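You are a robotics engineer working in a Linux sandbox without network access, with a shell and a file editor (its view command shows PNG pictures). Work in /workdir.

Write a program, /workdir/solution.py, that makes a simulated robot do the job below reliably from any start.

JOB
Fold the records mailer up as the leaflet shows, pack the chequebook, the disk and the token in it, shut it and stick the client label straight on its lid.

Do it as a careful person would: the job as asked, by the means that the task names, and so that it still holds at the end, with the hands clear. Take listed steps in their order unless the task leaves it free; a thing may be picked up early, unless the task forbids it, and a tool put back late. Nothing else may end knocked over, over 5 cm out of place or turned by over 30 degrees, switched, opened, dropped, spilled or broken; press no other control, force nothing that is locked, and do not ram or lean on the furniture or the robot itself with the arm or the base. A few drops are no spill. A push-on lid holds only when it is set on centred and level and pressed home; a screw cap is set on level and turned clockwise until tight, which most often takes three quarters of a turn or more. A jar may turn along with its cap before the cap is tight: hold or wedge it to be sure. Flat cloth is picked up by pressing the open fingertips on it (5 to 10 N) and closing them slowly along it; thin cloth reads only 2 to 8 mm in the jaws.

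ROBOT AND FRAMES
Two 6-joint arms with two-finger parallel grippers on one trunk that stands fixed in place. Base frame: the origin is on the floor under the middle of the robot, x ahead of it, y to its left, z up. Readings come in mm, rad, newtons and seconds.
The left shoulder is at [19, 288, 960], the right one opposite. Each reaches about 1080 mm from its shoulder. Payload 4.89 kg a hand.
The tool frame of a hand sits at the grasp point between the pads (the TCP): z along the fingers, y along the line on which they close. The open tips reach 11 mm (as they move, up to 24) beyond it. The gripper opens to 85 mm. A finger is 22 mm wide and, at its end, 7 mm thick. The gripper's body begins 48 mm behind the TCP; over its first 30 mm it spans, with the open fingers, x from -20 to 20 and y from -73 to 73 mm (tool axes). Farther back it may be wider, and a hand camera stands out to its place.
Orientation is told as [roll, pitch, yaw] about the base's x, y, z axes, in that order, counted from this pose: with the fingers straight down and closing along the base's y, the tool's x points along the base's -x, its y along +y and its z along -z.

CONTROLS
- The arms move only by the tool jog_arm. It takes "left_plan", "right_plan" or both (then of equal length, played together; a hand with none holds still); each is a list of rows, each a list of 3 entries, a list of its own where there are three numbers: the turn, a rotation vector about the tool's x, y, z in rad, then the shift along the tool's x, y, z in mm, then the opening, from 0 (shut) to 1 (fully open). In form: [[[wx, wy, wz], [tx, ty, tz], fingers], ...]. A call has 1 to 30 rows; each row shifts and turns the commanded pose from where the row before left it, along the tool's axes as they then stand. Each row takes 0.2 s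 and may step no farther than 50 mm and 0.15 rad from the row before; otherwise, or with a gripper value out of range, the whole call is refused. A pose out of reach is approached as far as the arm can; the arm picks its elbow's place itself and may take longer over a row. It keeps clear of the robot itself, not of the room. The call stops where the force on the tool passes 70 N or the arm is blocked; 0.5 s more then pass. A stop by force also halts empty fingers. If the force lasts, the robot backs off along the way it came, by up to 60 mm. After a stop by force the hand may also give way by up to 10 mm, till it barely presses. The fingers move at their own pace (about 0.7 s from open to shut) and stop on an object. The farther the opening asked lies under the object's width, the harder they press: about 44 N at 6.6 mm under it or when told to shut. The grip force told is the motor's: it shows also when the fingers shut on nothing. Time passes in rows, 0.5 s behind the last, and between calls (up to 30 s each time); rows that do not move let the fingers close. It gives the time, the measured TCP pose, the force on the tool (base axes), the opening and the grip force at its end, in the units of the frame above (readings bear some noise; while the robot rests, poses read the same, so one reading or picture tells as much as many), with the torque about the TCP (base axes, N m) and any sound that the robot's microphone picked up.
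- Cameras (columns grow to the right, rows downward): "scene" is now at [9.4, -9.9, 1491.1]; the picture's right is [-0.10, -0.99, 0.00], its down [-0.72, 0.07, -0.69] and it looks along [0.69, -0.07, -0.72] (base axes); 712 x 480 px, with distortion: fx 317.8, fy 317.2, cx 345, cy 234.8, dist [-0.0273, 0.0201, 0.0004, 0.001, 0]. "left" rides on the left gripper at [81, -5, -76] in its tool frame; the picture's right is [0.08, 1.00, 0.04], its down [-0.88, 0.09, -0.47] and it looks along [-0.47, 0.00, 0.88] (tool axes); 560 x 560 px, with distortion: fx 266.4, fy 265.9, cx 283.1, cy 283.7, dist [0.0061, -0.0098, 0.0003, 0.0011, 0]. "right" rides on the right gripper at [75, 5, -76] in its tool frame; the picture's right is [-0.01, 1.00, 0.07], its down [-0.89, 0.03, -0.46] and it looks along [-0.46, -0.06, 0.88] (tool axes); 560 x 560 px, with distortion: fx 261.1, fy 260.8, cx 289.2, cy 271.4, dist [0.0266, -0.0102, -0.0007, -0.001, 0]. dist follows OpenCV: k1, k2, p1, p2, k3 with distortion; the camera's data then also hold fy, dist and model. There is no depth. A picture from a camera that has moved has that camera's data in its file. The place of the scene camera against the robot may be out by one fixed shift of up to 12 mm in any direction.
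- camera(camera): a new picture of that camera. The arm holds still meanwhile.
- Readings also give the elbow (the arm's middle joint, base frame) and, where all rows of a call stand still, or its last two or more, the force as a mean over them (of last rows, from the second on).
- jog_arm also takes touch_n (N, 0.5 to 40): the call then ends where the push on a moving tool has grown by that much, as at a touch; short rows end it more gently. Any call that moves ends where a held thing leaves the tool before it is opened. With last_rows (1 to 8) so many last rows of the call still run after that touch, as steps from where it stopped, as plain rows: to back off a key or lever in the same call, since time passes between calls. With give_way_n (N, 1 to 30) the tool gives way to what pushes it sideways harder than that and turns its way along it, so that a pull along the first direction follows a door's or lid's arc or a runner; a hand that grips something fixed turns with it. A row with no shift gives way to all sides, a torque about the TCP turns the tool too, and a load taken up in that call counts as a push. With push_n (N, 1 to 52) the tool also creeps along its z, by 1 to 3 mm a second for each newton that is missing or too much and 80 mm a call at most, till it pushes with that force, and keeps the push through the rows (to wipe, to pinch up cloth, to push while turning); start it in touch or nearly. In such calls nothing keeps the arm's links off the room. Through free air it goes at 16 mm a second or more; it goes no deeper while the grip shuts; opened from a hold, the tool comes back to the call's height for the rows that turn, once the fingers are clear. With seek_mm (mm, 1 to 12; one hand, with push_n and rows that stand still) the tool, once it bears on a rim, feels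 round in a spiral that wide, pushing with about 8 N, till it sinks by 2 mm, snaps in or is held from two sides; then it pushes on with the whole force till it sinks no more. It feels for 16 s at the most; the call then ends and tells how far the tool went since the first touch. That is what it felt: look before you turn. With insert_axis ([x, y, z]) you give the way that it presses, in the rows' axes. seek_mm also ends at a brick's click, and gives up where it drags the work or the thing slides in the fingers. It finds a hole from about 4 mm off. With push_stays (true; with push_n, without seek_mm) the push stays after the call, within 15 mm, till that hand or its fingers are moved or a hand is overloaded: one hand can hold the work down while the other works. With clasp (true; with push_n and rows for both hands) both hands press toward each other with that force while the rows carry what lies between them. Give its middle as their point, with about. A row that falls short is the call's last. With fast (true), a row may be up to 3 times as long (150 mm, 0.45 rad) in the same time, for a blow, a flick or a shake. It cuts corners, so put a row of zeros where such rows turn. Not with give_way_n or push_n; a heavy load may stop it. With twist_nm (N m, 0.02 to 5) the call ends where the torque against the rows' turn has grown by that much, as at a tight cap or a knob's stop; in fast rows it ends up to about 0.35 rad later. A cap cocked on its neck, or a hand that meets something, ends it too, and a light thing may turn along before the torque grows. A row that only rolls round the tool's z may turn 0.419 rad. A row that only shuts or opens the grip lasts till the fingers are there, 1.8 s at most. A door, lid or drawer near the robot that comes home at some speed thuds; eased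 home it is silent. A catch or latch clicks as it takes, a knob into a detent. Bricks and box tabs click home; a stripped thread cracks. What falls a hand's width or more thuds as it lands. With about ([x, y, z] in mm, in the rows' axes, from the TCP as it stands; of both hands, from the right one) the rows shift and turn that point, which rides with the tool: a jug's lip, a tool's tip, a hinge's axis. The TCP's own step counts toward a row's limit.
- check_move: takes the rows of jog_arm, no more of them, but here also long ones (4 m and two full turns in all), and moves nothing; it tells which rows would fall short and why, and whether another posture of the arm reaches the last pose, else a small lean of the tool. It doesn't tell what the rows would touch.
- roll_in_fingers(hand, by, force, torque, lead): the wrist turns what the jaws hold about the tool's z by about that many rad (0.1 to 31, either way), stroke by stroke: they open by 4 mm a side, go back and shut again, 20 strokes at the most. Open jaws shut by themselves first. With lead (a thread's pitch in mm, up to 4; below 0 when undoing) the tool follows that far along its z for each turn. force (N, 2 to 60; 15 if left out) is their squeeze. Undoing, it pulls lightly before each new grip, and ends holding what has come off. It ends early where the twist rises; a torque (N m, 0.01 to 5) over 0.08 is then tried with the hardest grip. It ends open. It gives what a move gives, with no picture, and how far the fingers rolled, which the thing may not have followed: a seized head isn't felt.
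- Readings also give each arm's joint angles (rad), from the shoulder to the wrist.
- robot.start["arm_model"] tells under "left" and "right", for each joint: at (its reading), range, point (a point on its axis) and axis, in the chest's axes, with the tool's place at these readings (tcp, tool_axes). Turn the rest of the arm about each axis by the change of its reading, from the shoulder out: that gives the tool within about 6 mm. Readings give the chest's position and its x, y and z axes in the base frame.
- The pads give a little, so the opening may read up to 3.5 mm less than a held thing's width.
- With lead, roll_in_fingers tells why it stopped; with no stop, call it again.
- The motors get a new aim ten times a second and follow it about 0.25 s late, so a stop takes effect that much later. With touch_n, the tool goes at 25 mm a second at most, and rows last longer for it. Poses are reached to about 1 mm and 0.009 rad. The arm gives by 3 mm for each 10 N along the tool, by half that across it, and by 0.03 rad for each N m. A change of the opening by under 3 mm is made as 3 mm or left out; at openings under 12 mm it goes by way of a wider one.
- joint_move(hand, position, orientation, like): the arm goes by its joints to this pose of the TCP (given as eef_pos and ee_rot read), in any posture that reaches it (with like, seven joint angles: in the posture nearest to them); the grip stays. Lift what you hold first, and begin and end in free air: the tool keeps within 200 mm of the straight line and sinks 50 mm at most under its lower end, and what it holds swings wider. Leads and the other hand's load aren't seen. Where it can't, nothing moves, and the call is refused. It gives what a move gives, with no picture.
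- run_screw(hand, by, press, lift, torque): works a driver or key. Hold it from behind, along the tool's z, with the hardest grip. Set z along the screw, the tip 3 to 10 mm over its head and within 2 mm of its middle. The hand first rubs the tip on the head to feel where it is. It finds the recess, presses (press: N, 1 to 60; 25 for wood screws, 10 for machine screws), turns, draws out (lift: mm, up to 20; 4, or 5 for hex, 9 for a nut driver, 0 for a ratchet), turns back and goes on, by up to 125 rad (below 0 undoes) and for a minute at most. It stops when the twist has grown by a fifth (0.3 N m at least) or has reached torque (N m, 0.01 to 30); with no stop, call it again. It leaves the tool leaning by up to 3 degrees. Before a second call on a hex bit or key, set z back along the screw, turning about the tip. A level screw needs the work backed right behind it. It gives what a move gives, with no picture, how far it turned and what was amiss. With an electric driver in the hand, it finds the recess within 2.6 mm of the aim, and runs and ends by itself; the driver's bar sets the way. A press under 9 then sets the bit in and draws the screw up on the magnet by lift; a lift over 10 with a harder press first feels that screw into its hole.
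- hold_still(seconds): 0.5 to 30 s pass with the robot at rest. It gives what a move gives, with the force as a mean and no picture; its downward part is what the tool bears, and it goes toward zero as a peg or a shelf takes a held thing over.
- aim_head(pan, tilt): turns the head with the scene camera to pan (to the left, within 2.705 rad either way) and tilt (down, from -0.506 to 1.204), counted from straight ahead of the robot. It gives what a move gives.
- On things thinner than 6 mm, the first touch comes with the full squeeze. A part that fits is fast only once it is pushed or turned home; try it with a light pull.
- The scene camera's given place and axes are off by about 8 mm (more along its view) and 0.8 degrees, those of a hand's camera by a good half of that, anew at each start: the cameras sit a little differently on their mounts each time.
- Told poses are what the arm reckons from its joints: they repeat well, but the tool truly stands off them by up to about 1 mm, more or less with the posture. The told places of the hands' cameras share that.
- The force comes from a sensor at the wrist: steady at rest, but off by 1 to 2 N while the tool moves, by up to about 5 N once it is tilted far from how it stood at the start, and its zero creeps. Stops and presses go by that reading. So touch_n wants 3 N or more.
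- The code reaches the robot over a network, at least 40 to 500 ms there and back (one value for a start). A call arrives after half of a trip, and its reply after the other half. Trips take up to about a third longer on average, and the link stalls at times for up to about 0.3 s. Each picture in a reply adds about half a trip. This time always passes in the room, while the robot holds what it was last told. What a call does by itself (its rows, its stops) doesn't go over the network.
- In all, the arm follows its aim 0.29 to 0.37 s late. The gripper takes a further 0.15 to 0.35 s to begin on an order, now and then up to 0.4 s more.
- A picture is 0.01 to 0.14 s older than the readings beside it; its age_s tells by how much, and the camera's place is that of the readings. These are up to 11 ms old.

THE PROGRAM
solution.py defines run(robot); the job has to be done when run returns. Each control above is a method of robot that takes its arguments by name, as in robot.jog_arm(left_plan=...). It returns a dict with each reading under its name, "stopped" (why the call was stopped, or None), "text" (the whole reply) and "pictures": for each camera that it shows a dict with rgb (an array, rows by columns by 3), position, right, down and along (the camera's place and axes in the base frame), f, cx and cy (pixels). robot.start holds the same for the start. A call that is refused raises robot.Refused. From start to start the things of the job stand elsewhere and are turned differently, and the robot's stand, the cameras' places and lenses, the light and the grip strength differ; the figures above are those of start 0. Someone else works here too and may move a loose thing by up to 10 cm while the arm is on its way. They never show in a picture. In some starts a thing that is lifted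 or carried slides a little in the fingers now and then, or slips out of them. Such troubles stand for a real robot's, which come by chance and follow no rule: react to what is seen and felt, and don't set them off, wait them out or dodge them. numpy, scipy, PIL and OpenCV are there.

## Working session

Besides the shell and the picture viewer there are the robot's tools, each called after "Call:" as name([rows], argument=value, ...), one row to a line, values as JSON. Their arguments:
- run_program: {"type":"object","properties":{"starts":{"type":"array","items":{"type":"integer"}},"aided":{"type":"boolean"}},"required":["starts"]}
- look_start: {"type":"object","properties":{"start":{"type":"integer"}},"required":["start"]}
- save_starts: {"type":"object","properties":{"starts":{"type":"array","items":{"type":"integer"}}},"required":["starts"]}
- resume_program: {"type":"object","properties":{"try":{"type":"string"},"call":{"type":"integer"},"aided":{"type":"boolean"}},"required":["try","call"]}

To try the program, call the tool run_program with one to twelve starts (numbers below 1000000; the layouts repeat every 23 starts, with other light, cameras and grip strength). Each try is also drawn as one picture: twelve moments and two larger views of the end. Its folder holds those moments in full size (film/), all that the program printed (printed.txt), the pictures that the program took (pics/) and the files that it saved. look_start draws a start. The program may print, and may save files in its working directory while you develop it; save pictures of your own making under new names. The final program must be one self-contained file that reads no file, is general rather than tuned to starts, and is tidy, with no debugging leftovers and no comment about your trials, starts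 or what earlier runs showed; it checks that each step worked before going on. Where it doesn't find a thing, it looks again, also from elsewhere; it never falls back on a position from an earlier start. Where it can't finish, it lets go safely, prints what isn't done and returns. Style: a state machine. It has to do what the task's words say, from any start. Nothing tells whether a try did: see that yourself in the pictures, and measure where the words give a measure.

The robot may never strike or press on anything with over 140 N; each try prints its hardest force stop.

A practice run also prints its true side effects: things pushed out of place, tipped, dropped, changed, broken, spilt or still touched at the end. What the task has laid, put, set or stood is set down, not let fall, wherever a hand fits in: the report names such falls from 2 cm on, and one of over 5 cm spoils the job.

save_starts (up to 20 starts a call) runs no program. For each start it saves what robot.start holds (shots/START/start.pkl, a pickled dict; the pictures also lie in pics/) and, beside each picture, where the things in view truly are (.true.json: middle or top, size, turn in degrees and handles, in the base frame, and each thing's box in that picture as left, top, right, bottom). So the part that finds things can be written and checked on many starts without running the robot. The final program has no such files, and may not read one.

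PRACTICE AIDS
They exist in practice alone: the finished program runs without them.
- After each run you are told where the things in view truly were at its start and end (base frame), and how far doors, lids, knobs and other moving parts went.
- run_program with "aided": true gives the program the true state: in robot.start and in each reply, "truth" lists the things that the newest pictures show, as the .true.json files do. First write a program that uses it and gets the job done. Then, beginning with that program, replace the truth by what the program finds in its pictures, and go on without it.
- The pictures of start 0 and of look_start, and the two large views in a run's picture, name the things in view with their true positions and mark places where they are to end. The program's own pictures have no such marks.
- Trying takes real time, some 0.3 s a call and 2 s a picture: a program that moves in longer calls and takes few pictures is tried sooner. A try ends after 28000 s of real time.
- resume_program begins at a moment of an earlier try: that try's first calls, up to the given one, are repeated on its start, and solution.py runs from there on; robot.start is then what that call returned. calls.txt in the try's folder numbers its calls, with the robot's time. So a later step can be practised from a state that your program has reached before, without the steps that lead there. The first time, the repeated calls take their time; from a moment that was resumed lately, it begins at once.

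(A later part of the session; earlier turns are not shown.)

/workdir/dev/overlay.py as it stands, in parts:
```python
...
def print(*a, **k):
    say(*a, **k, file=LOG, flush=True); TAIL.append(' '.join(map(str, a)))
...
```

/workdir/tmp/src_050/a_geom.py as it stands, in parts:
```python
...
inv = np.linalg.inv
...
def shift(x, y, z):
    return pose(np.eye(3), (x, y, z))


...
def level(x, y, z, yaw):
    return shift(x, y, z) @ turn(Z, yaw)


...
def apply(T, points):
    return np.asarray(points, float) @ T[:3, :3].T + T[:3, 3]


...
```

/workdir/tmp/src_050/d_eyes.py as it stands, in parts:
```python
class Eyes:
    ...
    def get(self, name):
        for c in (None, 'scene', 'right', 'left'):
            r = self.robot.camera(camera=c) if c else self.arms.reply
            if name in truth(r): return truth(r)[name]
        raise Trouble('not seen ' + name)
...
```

```bash
cd /workdir && sed -n 330,480p src/e_job.py; cat dev/mk.py dev/overlay.py dev/x_rec.py dev/lg.sh
```

```text
        self.press_tabs_home('left')
        self.arms.grip('left', 25)
        self.stand_by('right')
        return 'fold_wings'

    def hold_wall(self, hand, x=87, y=-15):
        """Hold the box down with the fingertips' edge across the top of a side wall."""
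        s = SIDE[hand]
        self.reach(hand, touching((s * x, y, 77), Z, (s * 26.6, -40.9), (s * 0.87, 0.5, 0)))
        self.arms.press(hand, 24)

    def fold_wing(self, hand):
        """Crease a wing while the other hand pinches the far corner of the lid."""
        s, holder, lid = SIDE[hand], OTHER[hand], lid_frame(LID_REST)
        corner = lid @ tool((-s * 56, 0, 101), (-s * 38, 0), -s * X, 3)
        off_corner = corner @ shift(0, 0, -65)

        def push(angle):
            wing = lid @ turn(Z, -s * angle, (s * 79.3, 0, 0))
            lean = (s * 45, np.interp(angle, (0, 150), (10, -12)))
            return touching(apply(wing, (s * 123, 1.5, 66)), wing[:3, 1], lean, s * X)
        self.reach(holder, off_corner, 60, 0)
        self.stroke(holder, [corner])
        self.arms.grip(holder, 0)
        self.reach(hand, shift(s * 50, 0, 0) @ push(-15), height=0)
        self.stroke(hand, [push(a) for a in range(-15, 166, 15)], rest=2)
        self.stroke(hand, [push(a) for a in (135, 105, 70)] + [shift(s * 50, 0, 0) @ push(70)])
        self.arms.grip(holder, 30)
        self.stroke(holder, [off_corner])
        self.stand_by(holder)
        self.stand_by(hand)

    def fold_wings(self):
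        self.stand_by('left')
        for hand in HANDS:
            self.box = self.eyes.mailer(self.box)
            self.fold_wing(hand)
        self.box = self.eyes.mailer(self.box)
        return 'fold_tuck_flap'

    def fold_tuck_flap(self):
        hand = self.nearer_hand(self.box[:3, 3])
        s = SIDE[hand]

        def on_flap(lid, flap, off=0):
            return flap_frame(lid, flap) @ tool((s * 15, 0, 42), (s * 20, 0), s * X, 3) @ shift(0, 0, -off)
        self.hold_wall(OTHER[hand])
        self.reach(hand, on_flap(LID_REST, 0, 45), 70, 290)
        self.stroke(hand, [on_flap(LID_REST, 0)])
        self.arms.grip(hand, 0)
        self.stroke(hand, [on_flap(np.interp(a, (0, 130), (LID_REST, -55)), a) for a in range(10, 131, 10)], rest=1)
        self.stroke(hand, [on_flap(-45, 110), on_flap(-35, 90), on_flap(-26, 70)])
        self.arms.grip(hand, 40)
        self.stroke(hand, [on_flap(-26, 70, 60)])
        return 'pack'

    def pack(self):
        hand = self.nearer_hand(self.box[:3, 3])
        self.stand_clear(OTHER[hand])
        floor = 3
        for name in ITEMS:
            item, size = self.pick(hand, name)
            self.over(hand, self.box @ tool((0, 4, floor + 10), camera=-Y, gap=size[1]), 125)
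            self.set_down(hand)
            self.arms.nudge(hand, (95 - floor) * Z, step=45)
            floor += size[2]
        return 'shut_lid'

    def shut_lid(self):
        """One finger leads the tuck flap in behind the front wall, and the other takes the lid down."""
        hand, arms = self.nearer_hand(self.box[:3, 3]), self.arms
        s = SIDE[hand]

        def astride(lid, lift=0):
            flap = np.interp(lid, (-26, -15, 10, 40, 58, 72), (70, 85, 105, 116, 116, 104))
            edge = 7 * (lid + flap < 90)
            on_flap = apply(flap_frame(lid, flap), (0, 1.5 + lift, 31 + edge))
            _, dy, dz = apply(lid_frame(lid), (0, 1.5, 54)) - on_flap
            lean, gap = max(0, np.degrees(np.arctan2(dz, dy))), max(52, np.hypot(dy, max(0, dz)))
            return gap, tool(on_flap, (0, -lean), s * X, gap, (0, s * (gap / 2 + edge)))

        def on_lid(lid):
            return 85, tool(apply(lid_frame(lid), (0, 1.5, 54)), (0, np.interp(lid, (72, 91), (-10, 3))), s * X, 85, (0, -s * 42.5))
        self.reach(hand, astride(-26, 25)[1], 52, 270)
        self.hold_wall(OTHER[hand], 94, -28)
        self.stroke(hand, [w for lid in range(-26, 61, 2) for w in astride(lid)])
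        self.stroke(hand, [w for lid in range(62, 73, 2) for w in astride(lid)])
        self.stroke(hand, [w for lid in range(73, 82, 2) for w in on_lid(lid)], step=4)
        self.stroke(hand, [w for lid in range(83, 92, 2) for w in on_lid(lid)], step=4)
        self.reach(hand, tool((0, -42, 95), camera=s * X), 0, 125)
        self.stroke(hand, [tool((0, -42, 71), camera=s * X)], step=5, rest=1)
        self.stand_by(hand)
        self.stand_by(OTHER[hand])
        return 'fetch_label'

    def fetch_label(self):
        """Pinch the label's free end, aslant where the arm would not reach otherwise, and peel it off upward."""
        hand, arms = 'right', self.arms
        label = self.eyes.label()
        for self.slant in range(0, 41, 5):
            pinch = label @ label_pinch((0, -26, -1), self.slant)
            if np.linalg.norm(apply(pinch, WRIST)[:2] - arms.base[hand]) < WRIST_REACH:
                break
        self.over(hand, shift(*label[:3, 1] * -40) @ pinch, 140, 30)
        self.eyes.label()
        arms.stroke(hand, [pinch])
        arms.grip(hand, 0)
        arms.nudge(hand, 60 * Z, step=4)
        return 'stick_label'

    def stick_label(self):
        arms, lowest = self.arms, 6 + 5 * sin(self.slant)

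        def holding(height, gap=0):
            return label_pinch((19, 40 - np.sqrt(65.5 ** 2 - height ** 2), 72 + height), self.slant, gap)
        self.reach('right', shift(0, 0, 25) @ holding(36), 0, 170)
        self.box = self.eyes.mailer(self.box)
        self.stroke('right', [holding(h) for h in np.linspace(36, lowest, 6)], step=4)
        self.reach('left', touching((19, 22, 80), Z, (-35, 10), -X))
        arms.press('left', 8)
        self.stroke('right', [14, holding(lowest, 14)], rest=2)
        arms.nudge('right', self.box[:3, 1] * -34, step=3)
        self.stand_by('left')
        return 'press_label'

    def press_label(self):
        for y in (30, 10, -10, -30):
            self.reach('right', tool((19, y, 80), camera=-Y, gap=30), 30, 100)
            self.arms.feel_down('right', 16, 5)
            self.arms.nudge('right', -3 * Z, step=2, rest=1)
        self.stand_by('right')
        self.eyes.mailer(self.box)
        return 'done'

    def run(self, state='survey'):
        while state != 'done':
            state = getattr(self, state)()


def run(robot):
    Job(robot).run()
"""mk.py [from=RUN:state] [first=state] [stop=state] [x=extra.py] [final=1]"""
import sys, glob, pickle, base64, re
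def source(a):
    src = ''.join(open(f).read() for f in sorted(glob.glob('/workdir/src/[a-z]_*.py')))
    if a.get('final'): return src
    if 'x' in a: src += '\n' + open('/workdir/dev/' + a['x']).read()
    saved, call = '', 0
    if 'from' in a:
        run, st = a['from'].split(':'); f = glob.glob(f'/workdir/runs/{run}*/at_{st}.pkl'); f = sorted(f, key=len)[0]
        raw = open(f, 'rb').read(); saved = base64.b64encode(raw).decode(); call = pickle.loads(raw)['call']
        print('resume', f.split('/')[3], 'call', call)
    states = sorted((set(re.findall(r"return '(\w+)'", src)) | set(re.findall(r"^    '(\w+)': '", src, re.M)) | {'survey'}) & set(re.findall(r'def (\w+)\(self\)', src)))
    return src + f"\nSAVED = {saved!r}\nCALL0 = {call}\nSTOP = {a.get('stop')!r}\nFIRST = {a.get('first')!r}\nSTATES = {states}\nQUIET = {bool(a.get('quiet'))}\n" + open('/workdir/dev/overlay.py').read()
if __name__ == '__main__':
    open('/workdir/solution.py', 'w').write(source(dict(x.split('=') for x in sys.argv[1:])))


# ======== practice overlay
import pickle, base64, sys, traceback
LOG = open('log.txt', 'w'); TAIL = []; say = print
def print(*a, **k):
    say(*a, **k, file=LOG, flush=True); TAIL.append(' '.join(map(str, a)))
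np.set_printoptions(precision=1, suppress=True, linewidth=200)
SHORT = {'front wall': 'F', 'back wall': 'B', 'lid': 'Lid', 'tuck flap': 'Tk', 'left lid wing': 'LW', 'right lid wing': 'RW',
         'left front ear': 'LFe', 'right front ear': 'RFe', 'left back ear': 'LBe', 'right back ear': 'RBe',
         'left outer wall': 'LO', 'left wall top': 'LT', 'left inner wall': 'LI', 'right outer wall': 'RO', 'right wall top': 'RT', 'right inner wall': 'RI'}
def truth(r): return {t['name']: t for t in r.get('truth', [])}
LOCAL = {'left front ear': (-114, -92), 'front wall': (0, -93.1), 'left wall top': (-163.5, 0), 'left outer wall': (-125.4, 0), 'left inner wall': (-200.7, 0),
         'right front ear': (114, -92), 'left lid wing': (-105, 185.6), 'right lid wing': (105, 185.6), 'left back ear': (-114, 92.2), 'right back ear': (114, 92.2),
         'right outer wall': (125.4, 0), 'back wall': (0, 93.7), 'tuck flap': (0, 273.7), 'lid': (0, 185.6), 'right wall top': (163.5, 0), 'right inner wall': (200.7, 0)}
def flat_truth(r):
    d = truth(r); m = d['records mailer']
    A = [(0, 0)]; B = [m['centre'][:2]]
    for k, v in LOCAL.items():
        t = d.get('records mailer ' + k)
        if t and abs(t['centre'][2] - m['centre'][2]) < 3: A.append(v); B.append(t['centre'][:2])
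    A = np.array(A, float); B = np.array(B, float)
    a = (A - A.mean(0)) @ [1, 1j]; c = (B - B.mean(0)) @ [1, 1j]
    yaw = np.degrees(np.angle((c * a.conj()).sum())) if len(A) > 2 else m['yaw']
    z = (m['foot_top_z'][0] + m['centre'][2] - 1.5 + m['foot_top_z'][1] - 3) / 3
    return level(*(B.mean(0) - turn(Z, yaw)[:2, :2] @ A.mean(0)), z, yaw)
STD = ('time_s', 'left_', 'right_', 'chest', 'head', 'left joints', 'right joints', 'stopped')
class Spy:
    def __init__(s, robot):
        s.r = robot; s.start = dict(robot.start); s.Refused = robot.Refused; s.n = CALL0; s.job = None; s.ang = {}; s.m = None
    def __getattr__(s, name):
        def call(**kw):
            r = getattr(s.r, name)(**kw); s.n += 1
            if name == 'jog_arm' and not QUIET: s.log(r, [h for h in HANDS if h + '_plan' in kw][0])
            return r
        return call
    def log(s, r, h):
        f = sys._getframe(); names = []
        while f:
            if isinstance(f.f_locals.get('self'), Job) and f.f_code.co_name not in ('stroke', 'run', 'over', 'reach'): names.append(f'{f.f_code.co_name[:9]}:{f.f_lineno - f.f_code.co_firstlineno}')
            f = f.f_back
        M = s.job.box if s.job.box is not None else np.eye(4)
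        T = pose(Rotation.from_euler('xyz', r[h + '_ee_rot']).as_matrix() @ np.diag([-1., 1, -1]), r[h + '_eef_pos'])
        tip = apply(inv(M) @ T, (0, 0, tip_reach(min(85, r[h + '_finger_gap'])))); F = M[:3, :3].T @ r[h + '_contact_force']
        d = truth(r); o = []
        m = d.get('records mailer')
        if m:
            q = apply(inv(M), m['centre']) - (0, 0, 1.5); t = f"M({q[0]:.0f},{q[1]:.0f},{q[2]:.0f} y{wrap(m['yaw'] - yaw_of(M)):.0f} t{m['tilt']})".replace('-0', '0')
            if t != s.m: o.append(t); s.m = t
        for k, v in SHORT.items():
            t = d.get('records mailer ' + k)
            fine = v in ('RT', 'RI', 'LT', 'LI')
            if t and abs(t['now'] - s.ang.get(v, 0)) > (0.4 if fine else 1.2): s.ang[v] = t['now']; o.append(f"{v}={t['now']:.{int(fine)}f}")
        ex = [l for l in r['text'].split('\n') if l and not l.startswith(STD)]
        print(s.n, names[0] if names else '', h[0].upper(), '%.0f,%.0f,%.0f' % tuple(tip), 'F%.0f,%.0f,%.0f' % tuple(F.round() + 0), 'g%.1f' % r[h + '_finger_gap'], *o, (r['stopped'] or '')[18:60], *[e[:90] for e in ex])
def run(robot):
    spy = Spy(robot); state = 'survey'
    if SAVED:
        d = pickle.loads(base64.b64decode(SAVED)); spy.start.update(d['start'])
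        job = Job.__new__(Job); job.arms = Arms.__new__(Arms); job.eyes = Eyes.__new__(Eyes)
        job.__dict__.update(d['job']); job.arms.__dict__.update(d['arms']); job.eyes.__dict__.update(d['eyes'])
        job.arms.__dict__.setdefault('clicks', 0); job.arms.__dict__.setdefault('carrying', set())
        job.arms.robot = job.eyes.robot = spy; job.eyes.arms = job.arms; state = FIRST or d['state']
    else:
        job = Job(spy)
    spy.job = job
    keep = lambda o, *no: {k: v for k, v in o.items() if k not in no}
    class Stop(BaseException): pass
    def wrapped(name, fn):
        def go():
            print(f"== {name} call {spy.n} t={job.arms.reply['time_s']:.0f}")
            if not QUIET:
                a = keep(job.arms.__dict__, 'robot'); a['reply'] = keep(a['reply'], 'pictures')
                pickle.dump(dict(state=name, call=spy.n, start=keep(spy.start, 'pictures', 'truth'), job={k: v for k, v in keep(job.__dict__, 'arms', 'eyes').items() if not callable(v)},
                                 arms=a, eyes=keep(job.eyes.__dict__, 'robot', 'arms', 'shots')), open(f'at_{name}.pkl', 'wb'))
            if name == STOP: raise Stop
            return fn()
        return go
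    for name in STATES: setattr(job, name, wrapped(name, getattr(job, name)))
    try: job.run(state)
    except Stop: pass
    except Trouble as e: print('TROUBLE', e)
    print('END', ' '.join(f'{k}={v:.0f}' for k, v in spy.ang.items()))
    say([l for l in TAIL if l.startswith('==')][-1], *[l[:150] for l in TAIL if l.startswith(('TROUBLE', 'Not done'))], sep='\n')
REC = []
def record(eyes, tag, cams=('left', 'right', 'scene')):
    d = {}; pics = {}
    for c in cams:
        r = eyes.robot.camera(camera=c); d.update(truth(r))
        if 'pictures' in r and c in r['pictures']:
            p = dict(r['pictures'][c]); p['png'] = cv2.imencode('.png', p.pop('rgb'))[1]; pics[c] = p
    f = sys._getframe(); names = []
    while f:
        if isinstance(f.f_locals.get('self'), Job) and f.f_code.co_name != 'run': names.append(f.f_code.co_name)
        f = f.f_back
    pickle.dump(dict(tag=tag, where=names, pics=pics, truth=d, poses={h: eyes.arms.pose(h) for h in HANDS}, gaps=dict(eyes.arms.gap), n=eyes.robot.n), open(f'rec_{eyes.robot.n:03d}.pkl', 'wb'))
    return d
def _mailer(self, box):
    m = record(self, 'mailer').get('records mailer')
    if not m: return box
    if np.linalg.norm(m['centre'][:2] - box[:2, 3]) < 1.2 and abs(m['yaw'] - yaw_of(box)) < 0.8: return box
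    return level(*m['centre'][:2], box[2, 3], m['yaw'])
Eyes.mailer = _mailer
def _item(self, name):
    t = record(self, name).get(name) or self.get(name)
    return level(*t['centre'][:2], t['centre'][2] - t['size'][2] / 2, t['yaw']), t['size']
Eyes.item = _item
_label = Eyes.label
def _lab(self):
    record(self, 'label'); return _label(self)
Eyes.label = _lab
def viewpoint(job, hand, target, distance, lean, swing, roll):
    home = unit([*(job.arms.base[hand] - target[:2]), 0])
    side = apply(turn(Z, swing), home)
    return tool(target, np.degrees(np.arctan(np.tan(np.radians(lean)) * side[:2])), apply(turn(Z, roll), home)) @ shift(0, 0, -distance)
def _survey(self):
    self.pad, self.box = self.eyes.survey()
    mid = apply(self.box, (0, 70, 0))
    self.stand_clear('left')
    for v in ((330, 20, 0, 0), (300, 30, 50, 75), (300, 30, -50, -75)):
        self.over('right', viewpoint(self, 'right', mid, *v), 250); record(self.eyes, 'survey', ['right'])
    self.stand_clear('right')
    for v in ((400, 42, 0, 0), (400, 42, 20, 70)):
        self.over('left', viewpoint(self, 'left', mid, *v), 250); record(self.eyes, 'survey', ['left'])
    self.stand_clear('left'); record(self.eyes, 'survey')
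    return 'clear_space'
Job.survey = _survey
_reach = Job.reach
def reach(self, *a, **k):
    _reach(self, *a, **k)
    if sys._getframe(1).f_code.co_name in ('hold_base', 'fetch_blank', 'fold_ears', 'square_walls', 'hold_wall', 'fold_wing', 'fold_tuck_flap', 'shut_lid'): record(self.eyes, 'near')
Job.reach = reach
_sd = Job.set_down
def sd(self, hand):
    if sys._getframe(1).f_code.co_name == 'pack': record(self.eyes, 'near')
    _sd(self, hand)
Job.set_down = sd
#!/bin/bash
# lg.sh run start from to
sed -n "/== $3/,/== $4/p" /workdir/runs/$1_start$2/log.txt | sed -E 's/(left|right) hand\): the //; s/\.0 / /' | cut -c1-${5:-130}
```

```bash
cd /workdir && dev/lg.sh 050 22 fetch_blank zzz 230 | tail -60; ls runs/050_start22 runs/050_start22/film
```

```text
== fetch_blank call 58 t=71
62 fetch_bla:4 R -93,2,14 F0,-2,1 g54.8 
66 fetch_bla:5 R -93,1,7 F0,-2,1 g54.8 force on the tool changed
67 fetch_bla:6 R -93,1,7 F-1,-2,5 g54.8 
68 fetch_bla:7 R -92,1,7 F2,-3,11 g36.8 M(0,1,0 y1 t0) 
69 fetch_bla:11 R -94,1,7 F1,-1,3 g36.8 M(-1,1,0 y1 t0) 
70 fetch_bla:11 R -93,1,10 F0,-2,0 g36.8 M(-1,1,3 y1 t0) 
71 fetch_bla:13 R -93,0,12 F2,0,-1 g36.8 M(-1,1,4 y0 t1) 
72 fetch_bla:16 R -93,22,51 F4,-1,3 g36.8 M(-1,18,46 y0 t45) B=41 Lid=4 
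73 fetch_bla:17 R -93,-0,10 F2,0,0 g36.8 M(-1,0,4 y0 t1) B=13 Lid=0 
74 fetch_bla:16 R -93,-25,55 F2,0,0 g36.8 M(0,-24,54 y-3 t49) F=42 LFe=2 
75 fetch_bla:17 R -94,-0,10 F2,-1,0 g36.8 M(-1,1,8 y0 t4) F=18 LO=2 LT=0.7 LI=0.5 
76 fetch_bla:18 R -93,0,8 F2,0,1 g36.8 M(-1,1,6 y0 t3) LBe=2 
77 fetch_bla:20 R -92,0,10 F1,-1,0 g55.2 M(-1,0,0 y0 t0) LO=0 
78 stand_by:2 R 171,-69,292 F0,0,-1 g85.2 
79 stand_by:2 L -170,-69,292 F0,-2,0 g85.2 
== raise_back_wall call 79 t=106
83 hold_base:1 R 25,-38,16 F-1,1,-1 g40 
87 hold_base:2 R 25,-38,9 F-2,-1,32 g41.6 
88 raise_bac:8 L -99,268,31 F5,-5,6 g0  the left forearm leant on something, up to 5 N
89 raise_bac:8 L -101,269,28 F5,-6,8 g0 
90 raise_bac:9 L -66,82,193 F-12,3,5 g0 M(7,6,0 y-6 t0) B=81 Lid=12  the left forearm leant on something, up to 8 N
91 raise_bac:12 L -34,78,80 F-2,6,21 g0 M(10,8,0 y-8 t0) B=72 Lid=85 Tk=-7 
92 raise_bac:14 L -31,38,68 F-1,0,6 g0 M(10,7,0 y-8 t0) B=83 Lid=108 Tk=-61 force on the tool passed i stops so far: 1, the hardest at 92 N
TROUBLE stopped in row 9 (force on the tool passed its limit at 92 N (the readings are from after the stop); the commanded pose is now the measured one
END B=83 Lid=108 F=18 LFe=2 LO=0 LT=1 LI=0 LBe=2 Tk=-61
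runs/050_start22:
at_clear_space.pkl
at_fetch_blank.pkl
at_raise_back_wall.pkl
at_survey.pkl
calls.txt
film
film.png
log.txt
pics
printed.txt
rec_003.pkl
rec_005.pkl
rec_007.pkl
rec_010.pkl
rec_012.pkl
rec_016.pkl
rec_020.pkl
rec_024.pkl
rec_032.pkl
rec_036.pkl
rec_044.pkl
rec_048.pkl
rec_052.pkl
rec_061.pkl
rec_065.pkl
rec_082.pkl
rec_086.pkl
solution.py

runs/050_start22/film:
00_0s.png
01_16s.png
02_26s.png
03_37s.png
04_43s.png
05_54s.png
06_67s.png
07_76s.png
08_87s.png
09_104s.png
10_116s.png
11_126s.png
```

View /workdir/runs/050_start22/film/10_116s.png

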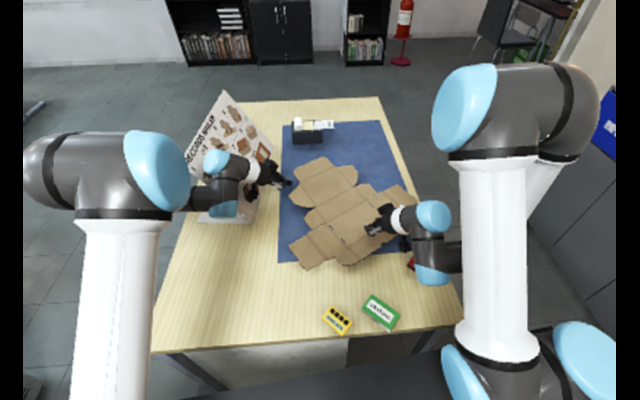

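```bash
cd /workdir && grep -l "leant" runs/04[5-9]*/log.txt runs/050*/log.txt; grep "leant" runs/04[5-9]*/log.txt runs/050*/log.txt | cut -c1-220; for r in 046 047 048; do dev/lg.sh $r 22 raise_back_wall raise_front_wall 200; done
```

```text
runs/046_start22/log.txt
runs/047_start22/log.txt
runs/047_start3/log.txt
runs/048_start22/log.txt
runs/050_start22/log.txt
runs/046_start22/log.txt:87 raise_bac:9 L -55,80,191 F2,0,0 g0.0 B=80 Lid=9 Tk=2  the left forearm leant on something, up to 5 N
runs/046_start22/log.txt:90 raise_bac:15 L -170,125,40 F3,-1,0 g0.0 B=81 LBe=-36  the left forearm leant on something, up to 7 N
runs/046_start22/log.txt:192 press_tab:7 L 87,-46,87 F1,-3,0 g0.0 M(2,4,0 y-1 t0) B=83 LBe=75 LO=12  the left forearm leant on something, up to 16 N
runs/047_start22/log.txt:87 raise_bac:9 L -55,81,189 F2,0,0 g0.0 B=80 Lid=9 Tk=1  the left forearm leant on something, up to 5 N
runs/047_start3/log.txt:201 press_tab:10 L 92,-43,28 F-3,-1,4 g0.0 left hand): the arm was blocked (forearm o the left forearm leant on something, up to 77 N hardest press of base, trunk or arm so far: 76 N stops so far:
runs/048_start22/log.txt:110 raise_bac:8 L -99,267,31 F6,-7,11 g0.0  the left forearm leant on something, up to 14 N
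runs/048_start22/log.txt:115 raise_bac:15 L -173,127,35 F3,-1,0 g0.0 B=81 LBe=-29  the left forearm leant on something, up to 11 N
runs/050_start22/log.txt:88 raise_bac:8 L -99,268,31 F5,-5,6 g0.0  the left forearm leant on something, up to 5 N
runs/050_start22/log.txt:90 raise_bac:9 L -66,82,193 F-12,3,5 g0.0 M(7,6,0 y-6 t0) B=81 Lid=12  the left forearm leant on something, up to 8 N
== raise_back_wall call 77 t=99
81 hold_base:1 R 25,-40,15 F-1,0,-1 g40 
85 hold_base:2 R 25,-40,9 F-2,-1,32 g41.6 
86 raise_bac:8 L -100,268,29 F2,-3,2 g0 
87 raise_bac:9 L -55,80,191 F2,0,0 g0 B=80 Lid=9 Tk=2  the left forearm leant on something, up to 5 N
88 raise_bac:12 L -29,74,70 F2,1,0 g0 B=84 Lid=8 
89 raise_bac:14 L -29,13,23 F-2,5,23 g0 B=160 Lid=-40 LBe=-75 RBe=-75 
90 raise_bac:15 L -170,125,40 F3,-1,0 g0 B=81 LBe=-36  the left forearm leant on something, up to 7 N
91 stand_by:2 L -259,-90,190 F0,-1,0 g0 Lid=-15 RBe=-36 
== raise_front_wall call 91 t=126
== raise_back_wall call 77 t=100
81 hold_base:1 R 24,-39,15 F-1,1,-1 g40.4 M(0,-1,1 y0 t1) 
85 hold_base:2 R 25,-38,9 F-2,-1,31 g42 M(0,-1,0 y0 t0) 
86 raise_bac:8 L -100,267,28 F3,-3,3 g0 
87 raise_bac:9 L -55,81,189 F2,0,0 g0 B=80 Lid=9 Tk=1  the left forearm leant on something, up to 5 N
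88 raise_bac:12 L -30,74,68 F2,1,0 g0 B=84 Lid=7 
89 raise_bac:14 L -29,13,23 F-2,4,24 g0 B=161 Lid=-42 LBe=-75 RBe=-75 
90 raise_bac:15 L -170,125,40 F3,-2,0 g0 B=81 LBe=-36 
91 stand_by:2 L -167,-69,292 F0,-2,0 g85.2 Lid=-16 RBe=-36 
== raise_front_wall call 91 t=128
== raise_back_wall call 101 t=141
105 hold_base:1 R 25,-39,15 F-1,0,-2 g40 
109 hold_base:2 R 26,-39,9 F-2,-1,32 g41.2 
110 raise_bac:8 L -99,267,31 F6,-7,11 g0  the left forearm leant on something, up to 14 N
111 raise_bac:8 L -101,268,24 F2,-4,2 g0 
112 raise_bac:9 L -70,82,193 F-11,2,5 g0 M(4,2,0 y-3 t0) B=79 Lid=12 
113 raise_bac:12 L -35,74,72 F3,2,3 g0 M(7,4,0 y-6 t0) B=91 Lid=28 
114 raise_bac:14 L -36,16,24 F-12,12,25 g0 M(7,3,0 y-5 t0) B=162 Lid=-43 LBe=-78 RBe=-78 
115 raise_bac:15 L -173,127,35 F3,-1,0 g0 B=81 LBe=-29  the left forearm leant on something, up to 11 N
116 stand_by:2 L -169,-69,291 F0,-2,-1 g85.2 Lid=-9 RBe=-38 
117 stand_by:2 L -169,-68,292 F0,-2,0 g85.2 
== raise_front_wall call 117 t=170
```

```bash
cd /workdir && cat dev/dry.py dev/kin.py dev/dry_stubs.py; python3 - <<'E'
import json,glob
for s in (0,22,7):
    for f in glob.glob(f'shots/{s}/pics/*scene*.true.json')+glob.glob(f'shots/{s}/*scene*.true.json'):
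        d=json.load(open(f))
        d = d if isinstance(d,list) else d.get('things',d)
        for t in d:
            if 'mailer ' not in t['name']: print(s,{k:v for k,v in t.items()})
E
grep -n "arm was blocked" runs/047_start3/calls.txt | head; sed -n 195,204p runs/047_start3/log.txt | cut -c1-300
```

```text
"""Dry run on kinematics alone: reach, joint limits, wrist height, arm-to-arm distance."""
import sys, json, pickle, io, contextlib
sys.path.insert(0, '/workdir/dev'); import mk
import os; os.makedirs('/tmp/dry', exist_ok=True); os.chdir('/tmp/dry'); exec(mk.source({'quiet': 1, **({'x': os.environ['X']} if 'X' in os.environ else {})})); Rot = Rotation
exec(open('/workdir/dev/kin.py').read())
def segd(A, B):
    a = np.concatenate([np.linspace(p, q, 8) for p, q in zip(A, A[1:])]); b = np.concatenate([np.linspace(p, q, 8) for p, q in zip(B, B[1:])])
    return np.linalg.norm(a[:, None] - b, axis=2).min()
class Fake:
    Refused = KeyError
    def __init__(s, n):
        s.start = pickle.load(open(f'/workdir/shots/{n}/start.pkl', 'rb')); d = {}
        for c in ('scene', 'left', 'right'):
            for t in json.load(open(f'/workdir/shots/{n}/pics/000_{c}.true.json'))['things']: d[t['name']] = t
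        s.start['truth'] = list(d.values()); s.r = dict(s.start, stopped=None); s.z = d['records mailer']['foot_top_z'][0]
        s.k = {h: Kin(s.start['arm_model'][h], s.start['chest position']) for h in HANDS}
        s.q = {h: np.array(s.start[h + '_joint angles'])[Kin.IDX] for h in HANDS}
        s.T = {h: Arms(s).pose(h) for h in HANDS}; s.worst = {}
    def note(s, key, v):
        f = sys._getframe(); names = []
        while f:
            if isinstance(f.f_locals.get('self'), Job) and f.f_code.co_name not in ('stroke', 'run', 'over', 'reach'): names.append(f'{f.f_code.co_name}:{f.f_lineno - f.f_code.co_firstlineno}')
            f = f.f_back
        k = (key, '<'.join(names[:2])); s.worst[k] = min(v, s.worst.get(k, 1e9))
    def chain(s, h):
        F, pts, axs = s.k[h].fk(s.q[h]); return [pts[2], pts[3], pts[4], apply(F, (0, 0, -242)), apply(F, (0, 0, -110))]
    def jog_arm(s, **kw):
        for h in HANDS:
            for w, t, g in kw.get(h + '_plan', []):
                assert np.linalg.norm(w) <= 0.15 and np.linalg.norm(t) <= 50 and 0 <= g <= 1
                if kw.get('touch_n', 9) < 7: t = np.array(t) * 0.4
                s.T[h] = s.T[h] @ pose(Rot.from_rotvec(w).as_matrix(), t); s.r[h + '_finger_gap'] = g * 85
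                if np.linalg.norm(t) + np.linalg.norm(w) == 0: continue
                q, ok = s.k[h].ik(s.T[h], s.q[h], 25); jump = np.abs(q - s.q[h]).max(); s.q[h] = q
                if not ok: s.note('IKFAIL ' + h, -round(apart(s.k[h].fk(q)[0], s.T[h])[0]))
                if apart(s.k[h].fk(q)[0], s.T[h])[0] > 10: raise Trouble('ik')
                elif q[2] < 0.3: s.note('stretch ' + h, round(q[2], 2))
                m = np.minimum(q - s.k[h].rng[:, 0], s.k[h].rng[:, 1] - q); m[2] = 2.86 - q[2]
                if m.min() < 0.2: s.note(f'limit{m.argmin()} ' + h, round(m.min(), 2))
                if jump > 0.45: s.note('jump ' + h, -round(jump, 2))
                c = s.chain(h); low = min(p[2] for p in c[:4]) - s.z
                if low < 100: s.note('low ' + h, round(low))
                d = segd(c, s.chain(OTHER[h]))
                if d < 150: s.note('near', round(d))
            s.r[h + '_eef_pos'] = s.T[h][:3, 3].tolist(); s.r[h + '_ee_rot'] = Rot.from_matrix(s.T[h][:3, :3] @ np.diag([-1., 1, -1])).as_euler('xyz').tolist()
        return dict(s.r, stopped='touch' if kw.get('touch_n', 9) < 7 else None)
    def camera(s, **kw): return s.r
    aim_head = hold_still = camera
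exec(open('/workdir/dev/dry_stubs.py').read())
def one(n):
    f = Fake(n)
    with contextlib.redirect_stdout(io.StringIO()) as o: run(f)
    if 'TROUBLE' in o.getvalue() or 'Not done' in o.getvalue(): say(n, [l for l in o.getvalue().split('\n') if 'TROUBLE' in l or 'Not done' in l][0][:80], end='; ')
    return f.worst
if __name__ == '__main__':
    from multiprocessing import Pool
    ns = [int(a) for a in sys.argv[1:]] or range(23); res = {}
    for n, w in zip(ns, Pool(2).map(one, ns)):
        for k, v in w.items(): res.setdefault(k, []).append((v, n))
    say()
    for k, v in list(res.items())[:25]: say(*k, len(v), 'starts; worst', ' '.join(f'{a}@{n}' for a, n in sorted(v)[:3]))
class Kin:
    """Forward and inverse kinematics of one arm from robot.start['arm_model']."""
    IDX = [0, 1, 3, 4, 5, 6]
    def __init__(s, model, chest):
        s.at = np.array(model['at'])[s.IDX]
        s.rng = np.array(model['range'])[s.IDX]
        s.pt = np.array(model['point'])[s.IDX] + chest
        s.ax = np.array([unit(a) for a in np.array(model['axis'])[s.IDX]])
        s.T0 = pose(Rot.from_matrix(np.array(model['tool_axes']).T).as_matrix(), np.array(model['tcp']) + chest)
        s.K = np.array([np.cross(np.eye(3), a) for a in s.ax])
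    def fk(s, q):
        R = np.eye(3); t = np.zeros(3); pts = []; axs = []
        for i in range(6):
            pts.append(R @ s.pt[i] + t); axs.append(R @ s.ax[i])
            d = q[i] - s.at[i]; K = s.K[i]
            Ri = np.eye(3) + np.sin(d) * K + (1 - np.cos(d)) * K @ K
            t = R @ (s.pt[i] - Ri @ s.pt[i]) + t; R = R @ Ri
        return pose(R, t) @ s.T0, np.array(pts), np.array(axs)
    def ik(s, T, q, iters=60):
        q = np.array(q, float)
        for _ in range(iters):
            F, pts, axs = s.fk(q)
            e = np.r_[(T[:3, 3] - F[:3, 3]) / 300, Rot.from_matrix(T[:3, :3] @ F[:3, :3].T).as_rotvec()]
            if np.abs(e).max() < 3e-4: break
            J = np.vstack([np.cross(axs, F[:3, 3] - pts).T / 300, axs.T])
            dq = np.linalg.solve(J.T @ J + 1e-3 * np.eye(6), J.T @ e)
            q = np.clip(q + dq * min(1, 0.3 / np.abs(dq).max()), s.rng[:, 0], s.rng[:, 1])
        return q, np.abs(e).max() < 2e-3
Eyes.mailer = lambda self, box: box
_grip = Arms.grip
Arms.grip = lambda self, hand, gap: _grip(self, hand, gap) + 8
Arms.clicks = property(lambda s: 2, lambda s, v: None)
def record(eyes, tag, cams=None): return truth(eyes.robot.start)
Arms.opening = lambda s, h: s.reply[h + '_finger_gap'] + 8 * (s.reply[h + '_finger_gap'] == 28 and sys._getframe(1).f_code.co_name != 'grip')
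0 {'name': 'records mailer', 'centre': [799.0, -316.0, 738.0], 'size': [181.0, 118.0, 3.0], 'yaw': -46.0, 'tilt': 0, 'foot_top_z': [737.0, 740.0], 'box': [380, 197, 436, 240]}
0 {'name': 'chequebook', 'centre': [737.0, -42.0, 744.0], 'size': [92.0, 53.0, 15.0], 'yaw': 91.0, 'tilt': 0, 'foot_top_z': [737.0, 752.0], 'box': [317, 226, 346, 242]}
0 {'name': 'disk', 'centre': [522.0, -40.0, 743.0], 'size': [82.0, 50.0, 15.0], 'yaw': 8.0, 'tilt': 3, 'foot_top_z': [733.0, 753.0], 'box': [324, 275, 348, 306]}
0 {'name': 'token', 'centre': [807.0, 28.0, 745.0], 'size': [70.0, 42.0, 16.0], 'yaw': 142.0, 'tilt': 0, 'foot_top_z': [737.0, 753.0], 'box': [298, 211, 320, 231]}
0 {'name': 'client label', 'centre': [1080.0, -372.0, 807.0], 'size': [60.0, 80.0, 0.0], 'yaw': -40.0, 'tilt': 0, 'foot_top_z': [807.0, 808.0], 'box': [395, 149, 420, 162]}
22 {'name': 'records mailer', 'centre': [826.0, -272.0, 735.0], 'size': [181.0, 118.0, 3.0], 'yaw': -1.0, 'tilt': 0, 'foot_top_z': [733.0, 736.0], 'box': [385, 187, 433, 228]}
22 {'name': 'chequebook', 'centre': [483.0, -172.0, 741.0], 'size': [89.0, 51.0, 15.0], 'yaw': 61.0, 'tilt': 0, 'foot_top_z': [733.0, 748.0], 'box': [383, 283, 422, 312]}
22 {'name': 'disk', 'centre': [523.0, -37.0, 742.0], 'size': [85.0, 52.0, 17.0], 'yaw': 0.0, 'tilt': 0, 'foot_top_z': [733.0, 750.0], 'box': [336, 276, 360, 309]}
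22 {'name': 'token', 'centre': [627.0, -10.0, 741.0], 'size': [70.0, 42.0, 16.0], 'yaw': 77.0, 'tilt': 0, 'foot_top_z': [733.0, 749.0], 'box': [320, 254, 347, 270]}
22 {'name': 'client label', 'centre': [1079.0, -157.0, 804.0], 'size': [60.0, 80.0, 0.0], 'yaw': -4.0, 'tilt': 0, 'foot_top_z': [803.0, 805.0], 'box': [350, 144, 374, 154]}
7 {'name': 'records mailer', 'centre': [803.0, -289.0, 750.0], 'size': [181.0, 118.0, 3.0], 'yaw': -2.0, 'tilt': 0, 'foot_top_z': [748.0, 751.0], 'box': [369, 196, 412, 232]}
7 {'name': 'chequebook', 'centre': [459.0, -281.0, 756.0], 'size': [93.0, 54.0, 15.0], 'yaw': -11.0, 'tilt': 0, 'foot_top_z': [748.0, 764.0], 'box': [407, 275, 431, 305]}
7 {'name': 'disk', 'centre': [591.0, -112.0, 756.0], 'size': [90.0, 55.0, 15.0], 'yaw': -25.0, 'tilt': 0, 'foot_top_z': [748.0, 764.0], 'box': [341, 251, 364, 278]}
7 {'name': 'token', 'centre': [528.0, -28.0, 756.0], 'size': [70.0, 42.0, 16.0], 'yaw': 14.0, 'tilt': 0, 'foot_top_z': [748.0, 764.0], 'box': [319, 273, 340, 296]}
7 {'name': 'client label', 'centre': [1062.0, -185.0, 819.0], 'size': [60.0, 80.0, 0.0], 'yaw': -8.0, 'tilt': 0, 'foot_top_z': [818.0, 820.0], 'box': [339, 159, 359, 167]}
```

```bash
cd /workdir && cat dev/vis0.py dev/layouts.py | head -80; python3 - <<'E'
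import cv2,numpy as np
ims=[]
for s in (22,2):
    a=cv2.imread(f'shots/{s}/pics/000_scene.png'); b=cv2.imread(f'shots/{s}/pics/000_left.png')
    a=cv2.copyMakeBorder(a,0,80,0,0,0); ims.append(np.hstack([a,b]))
cv2.imwrite('tmp/v.png',np.vstack(ims))
E
sed -n 195,204p runs/047_start3/log.txt | cut -c1-400; grep -n "^20[01] " runs/047_start3/log.txt
```

```text
def load_pic(path):
    p = json.load(open(path.replace('.png', '.json')))
    p['rgb'] = cv2.imread(path)[:, :, ::-1].copy()
    return p
def project(pic, P):
    P = np.asarray(P, float)
    R = Rot.from_matrix(np.column_stack([pic['right'], pic['down'], pic['along']])).as_matrix()
    c = (P - pic['position']) @ R
    z = np.maximum(c[..., 2], 1e-3)
    x, y = np.clip(c[..., 0] / z, -1.8, 1.8), np.clip(c[..., 1] / z, -1.8, 1.8)
    k1, k2, p1, p2, k3 = pic['dist']; r2 = x * x + y * y
    k = 1 + r2 * (k1 + r2 * (k2 + r2 * k3))
    return np.stack([pic['f'] * (x * k + 2 * p1 * x * y + p2 * (r2 + 2 * x * x)) + pic['cx'],
                     pic['fy'] * (y * k + p1 * (r2 + 2 * y * y) + 2 * p2 * x * y) + pic['cy']], -1)
def rectify(pic, M, xr, yr, step):
    X, Y = np.meshgrid(np.arange(xr[0], xr[1], step), np.arange(yr[1], yr[0], -step))
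    uv = project(pic, np.stack([X, Y, 0 * X], -1) @ M[:3, :3].T + M[:3, 3]).astype(np.float32)
    return cv2.remap(pic['rgb'], uv[..., 0], uv[..., 1], cv2.INTER_CUBIC)
import json, pickle
exec(open('/workdir/dev/lib1.py').read())
def layout(n):
    d = {}
    for c in ('scene', 'left', 'right'):
        for t in json.load(open(f'/workdir/shots/{n}/pics/000_{c}.true.json'))['things']: d[t['name']] = t
    return d
HALF = [(0,-127),(87.5,-127),(116,-122.5),(141,-108.5),(141,-65),(90,-61),(160,-59.5),(167,-55.5),(236,-52.5),(236,52.5),(167,55.5),(160,59.5),(90,61),(141,65),(141,108.5),(116,122.5),(80,128),(115,144),(139.5,178),(139.5,214),(80,235),(75.5,243),(75.5,285),(55,304),(0,304)]
OUT = np.array(HALF + [(-x, y) for x, y in HALF[::-1]], float)
def rect(c, s, yaw): return np.array([[-1,-1],[1,-1],[1,1],[-1,1]]) * np.array(s[:2]) / 2 @ rz(yaw)[:2,:2].T + np.array(c[:2])
def draw(n, extra=()):
    d = layout(n); im = np.full((330, 330, 3), 255, np.uint8)
    def poly(P, col, fill=True):
        q = np.round(np.c_[130 - P[:,1]/4.5, 325 - P[:,0]/4.5]).astype(np.int32)
        cv2.fillPoly(im, [q], col) if fill else cv2.polylines(im, [q], True, col)
    L = d['client label']; R = rz(L['yaw'])[:2,:2]; l = np.array(L['centre'][:2]); pc = l - R @ [246, 43]
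    poly(rect(pc + R @ [30,140], (1400,800), L['yaw']), (190,220,230)); poly(rect(pc, (740,470), L['yaw']), (170,110,60))
    poly(rect(l + R @ [-256,329+60], (420,100), L['yaw']), (120,120,120)); poly(rect(l + R @ [0,73], (75,140), L['yaw']), (0,0,0))
    m = d['records mailer']; poly(OUT @ rz(m['yaw'])[:2,:2].T + m['centre'][:2], (100,150,190))
    for k, col in (('chequebook',(0,160,0)),('disk',(0,0,200)),('token',(0,220,240))):
        if k in d: poly(rect(d[k]['centre'], d[k]['size'], d[k]['yaw']), col)
    for y in (420,-420): poly(rect((60,y),(60,60),0), (0,0,0))
    for P in extra: poly(P, (255,0,255), False)
    cv2.putText(im, str(n), (3,15), 0, 0.5, (0,0,0))
    return im, pc, L['yaw']
if __name__ == '__main__':
    ims = []
    for n in range(23):
        im, pc, yaw = draw(n); ims.append(im); m = layout(n)['records mailer']
        print(n, pc.round(), yaw, 'blank in pad', (rz(-yaw)[:2,:2] @ (m['centre'][:2] - pc)).round(), m['yaw'] - yaw)
    ims.append(ims[0] * 0)
    cv2.imwrite('/workdir/tmp/a.png', np.vstack([np.hstack(ims[i:i+6]) for i in range(0, 24, 6)]))
147:200 press_tab:11 R 86,-0,24 F0,0,0 g13.3 
148:201 press_tab:10 L 92,-43,28 F-3,-1,4 g0.0 left hand): the arm was blocked (forearm o the left forearm leant on something, up to 77 N hardest press of base, trunk or arm so far: 76 N stops so far: 1
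```

View /workdir/tmp/v.png

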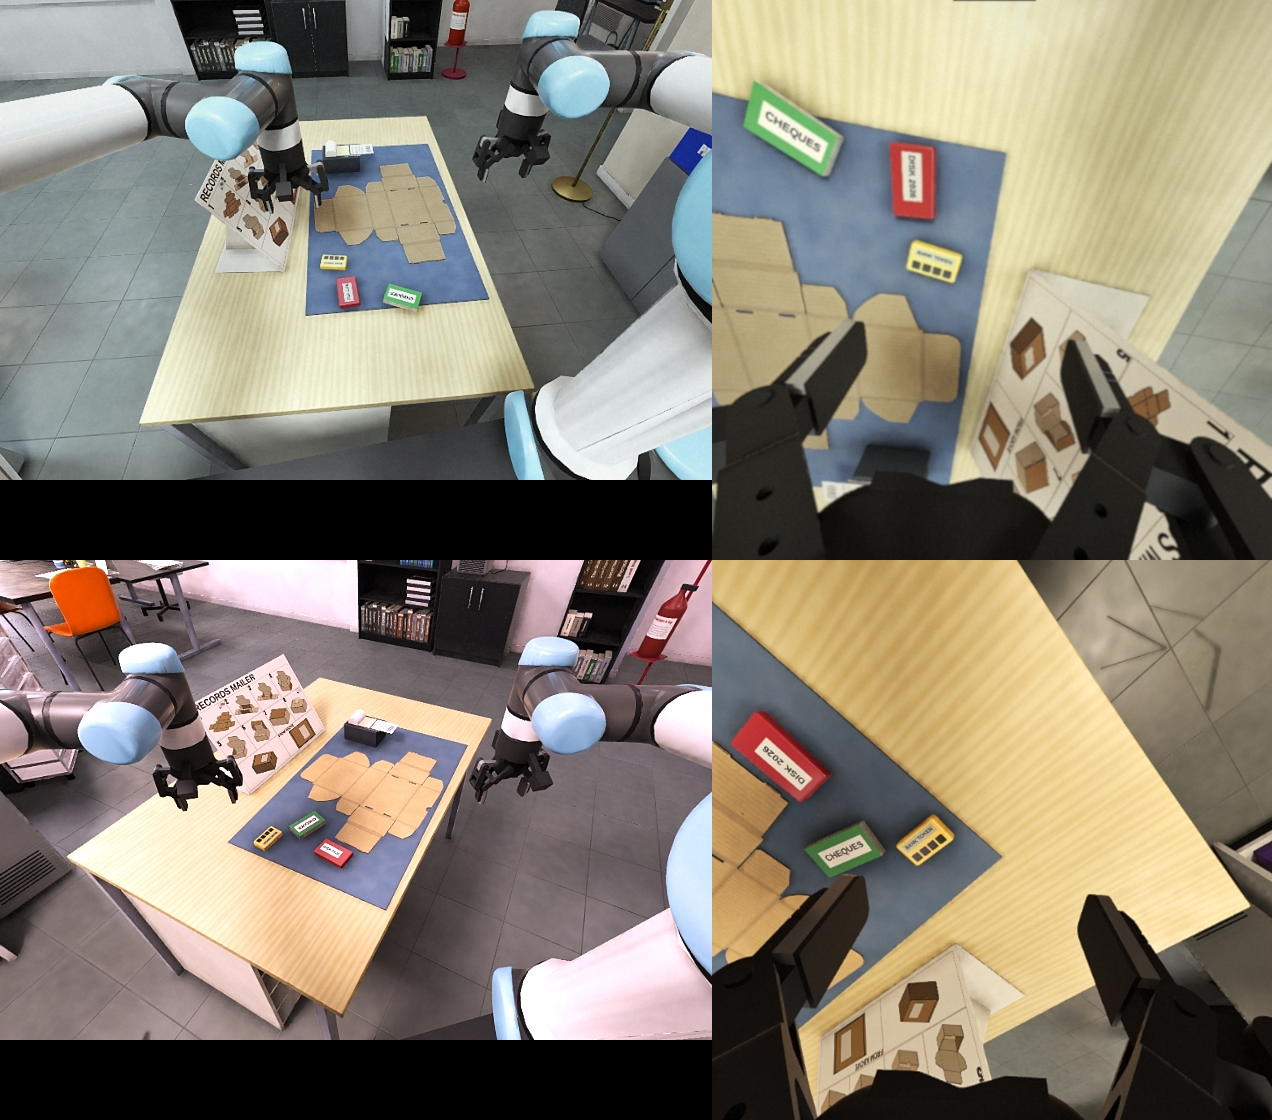

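```bash
cd /workdir && cat > tmp/t.py <<'E'
import json,pickle
exec(open('src/a_geom.py').read())
def ray(p,uv):
    K=np.array([[p['f'],0,p['cx']],[0,p['fy'],p['cy']],[0,0,1]]); x=cv2.undistortPoints(np.array([[uv]],float),K,np.array(p['dist'],float))[0,0]
    return np.array(p['position']), x[0]*np.array(p['right'])+x[1]*np.array(p['down'])+np.array(p['along'])
for s,pts in ((2,[(326,172),(243,233),(284,95)]),(22,[(286,272),(196,183),(216,272)])):
    st=pickle.load(open(f'shots/{s}/start.pkl','rb')); p=st['pictures']['scene']
    d={t['name']:t for t in json.load(open(f'shots/{s}/pics/000_scene.true.json'))['things']}
    L=d['client label']; pad=level(*L['centre'][:2],d['records mailer']['foot_top_z'][0],L['yaw'])@shift(-246,-43,0)
    for uv in pts:
        o,v=ray(p,uv); o=apply(inv(pad),o); v=pad[:3,:3].T@v
        print(s,uv,'z0',(o-v*(o[2]+2)/v[2]).round(),'x=200',(o+v*(200-o[0])/v[0]).round(),'x=-220',(o+v*(-220-o[0])/v[0]).round())
m=st['arm_model']['left']; print(np.array(m['point']).round(), np.array(m['axis']).round(2), m['tcp'])
E
python3 tmp/t.py; sed -n 140,150p runs/047_start3/log.txt | cut -c1-200
```

```text
2 (326, 172) z0 [204. 273.  -2.] x=200 [200. 270.   1.] x=-220 [-220.  -16.  326.]
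2 (243, 233) z0 [-203.  321.   -2.] x=200 [ 200.  824. -534.] x=-220 [-220.  300.   20.]
2 (284, 95) z0 [725. 844.  -2.] x=200 [200. 411. 264.] x=-220 [-220.   64.  476.]
22 (286, 272) z0 [-237.  286.   -2.] x=200 [ 200.  416. -563.] x=-220 [-220.  291.  -24.]
22 (196, 183) z0 [187. 631.  -2.] x=200 [200. 638. -11.] x=-220 [-220.  422.  303.]
22 (216, 272) z0 [-219.  476.   -2.] x=200 [ 200.  728. -524.] x=-220 [-220.  476.   -1.]
[[ 60. 420.   0.]
 [  5. 294.   0.]
 [  5. 294.   0.]
 [170. 364. 407.]
 [517. 212. 309.]
 [466.  96. 309.]
 [558.  56. 209.]] [[ 0.    0.   -1.  ]
 [ 0.4   0.92  0.  ]
 [ 0.    0.    0.  ]
 [ 0.4   0.92  0.  ]
 [-0.4  -0.92  0.  ]
 [ 0.92 -0.4   0.  ]
 [-0.   -0.    1.  ]] [558.1, 55.5, 66.9]
193 press_tab:10 L 88,-45,60 F-2,0,6 g0.0 
194 press_tab:11 R 88,0,24 F0,-1,0 g9.3 
195 press_tab:10 L 88,-45,48 F-2,-1,5 g0.0 
196 press_tab:11 R 85,-0,25 F0,0,0 g13.3 
197 press_tab:10 L 88,-45,33 F-2,0,5 g0.0 
198 press_tab:11 R 87,-0,25 F0,0,0 g8.4 
199 press_tab:10 L 88,-45,19 F-2,-1,5 g0.0 
200 press_tab:11 R 86,-0,24 F0,0,0 g13.3 
201 press_tab:10 L 92,-43,28 F-3,-1,4 g0.0 left hand): the arm was blocked (forearm o the left forearm leant on something, up to 77 N hardest press of base, trunk or arm so far: 76 N stops so far: 1
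TROUBLE stopped in row 4 (left hand): the arm was blocked (forearm on something outside); the commanded pose is now the measured one
END B=74 Lid=-16 Tk=-1 LBe=-25 RBe=-31 LW=-2
```

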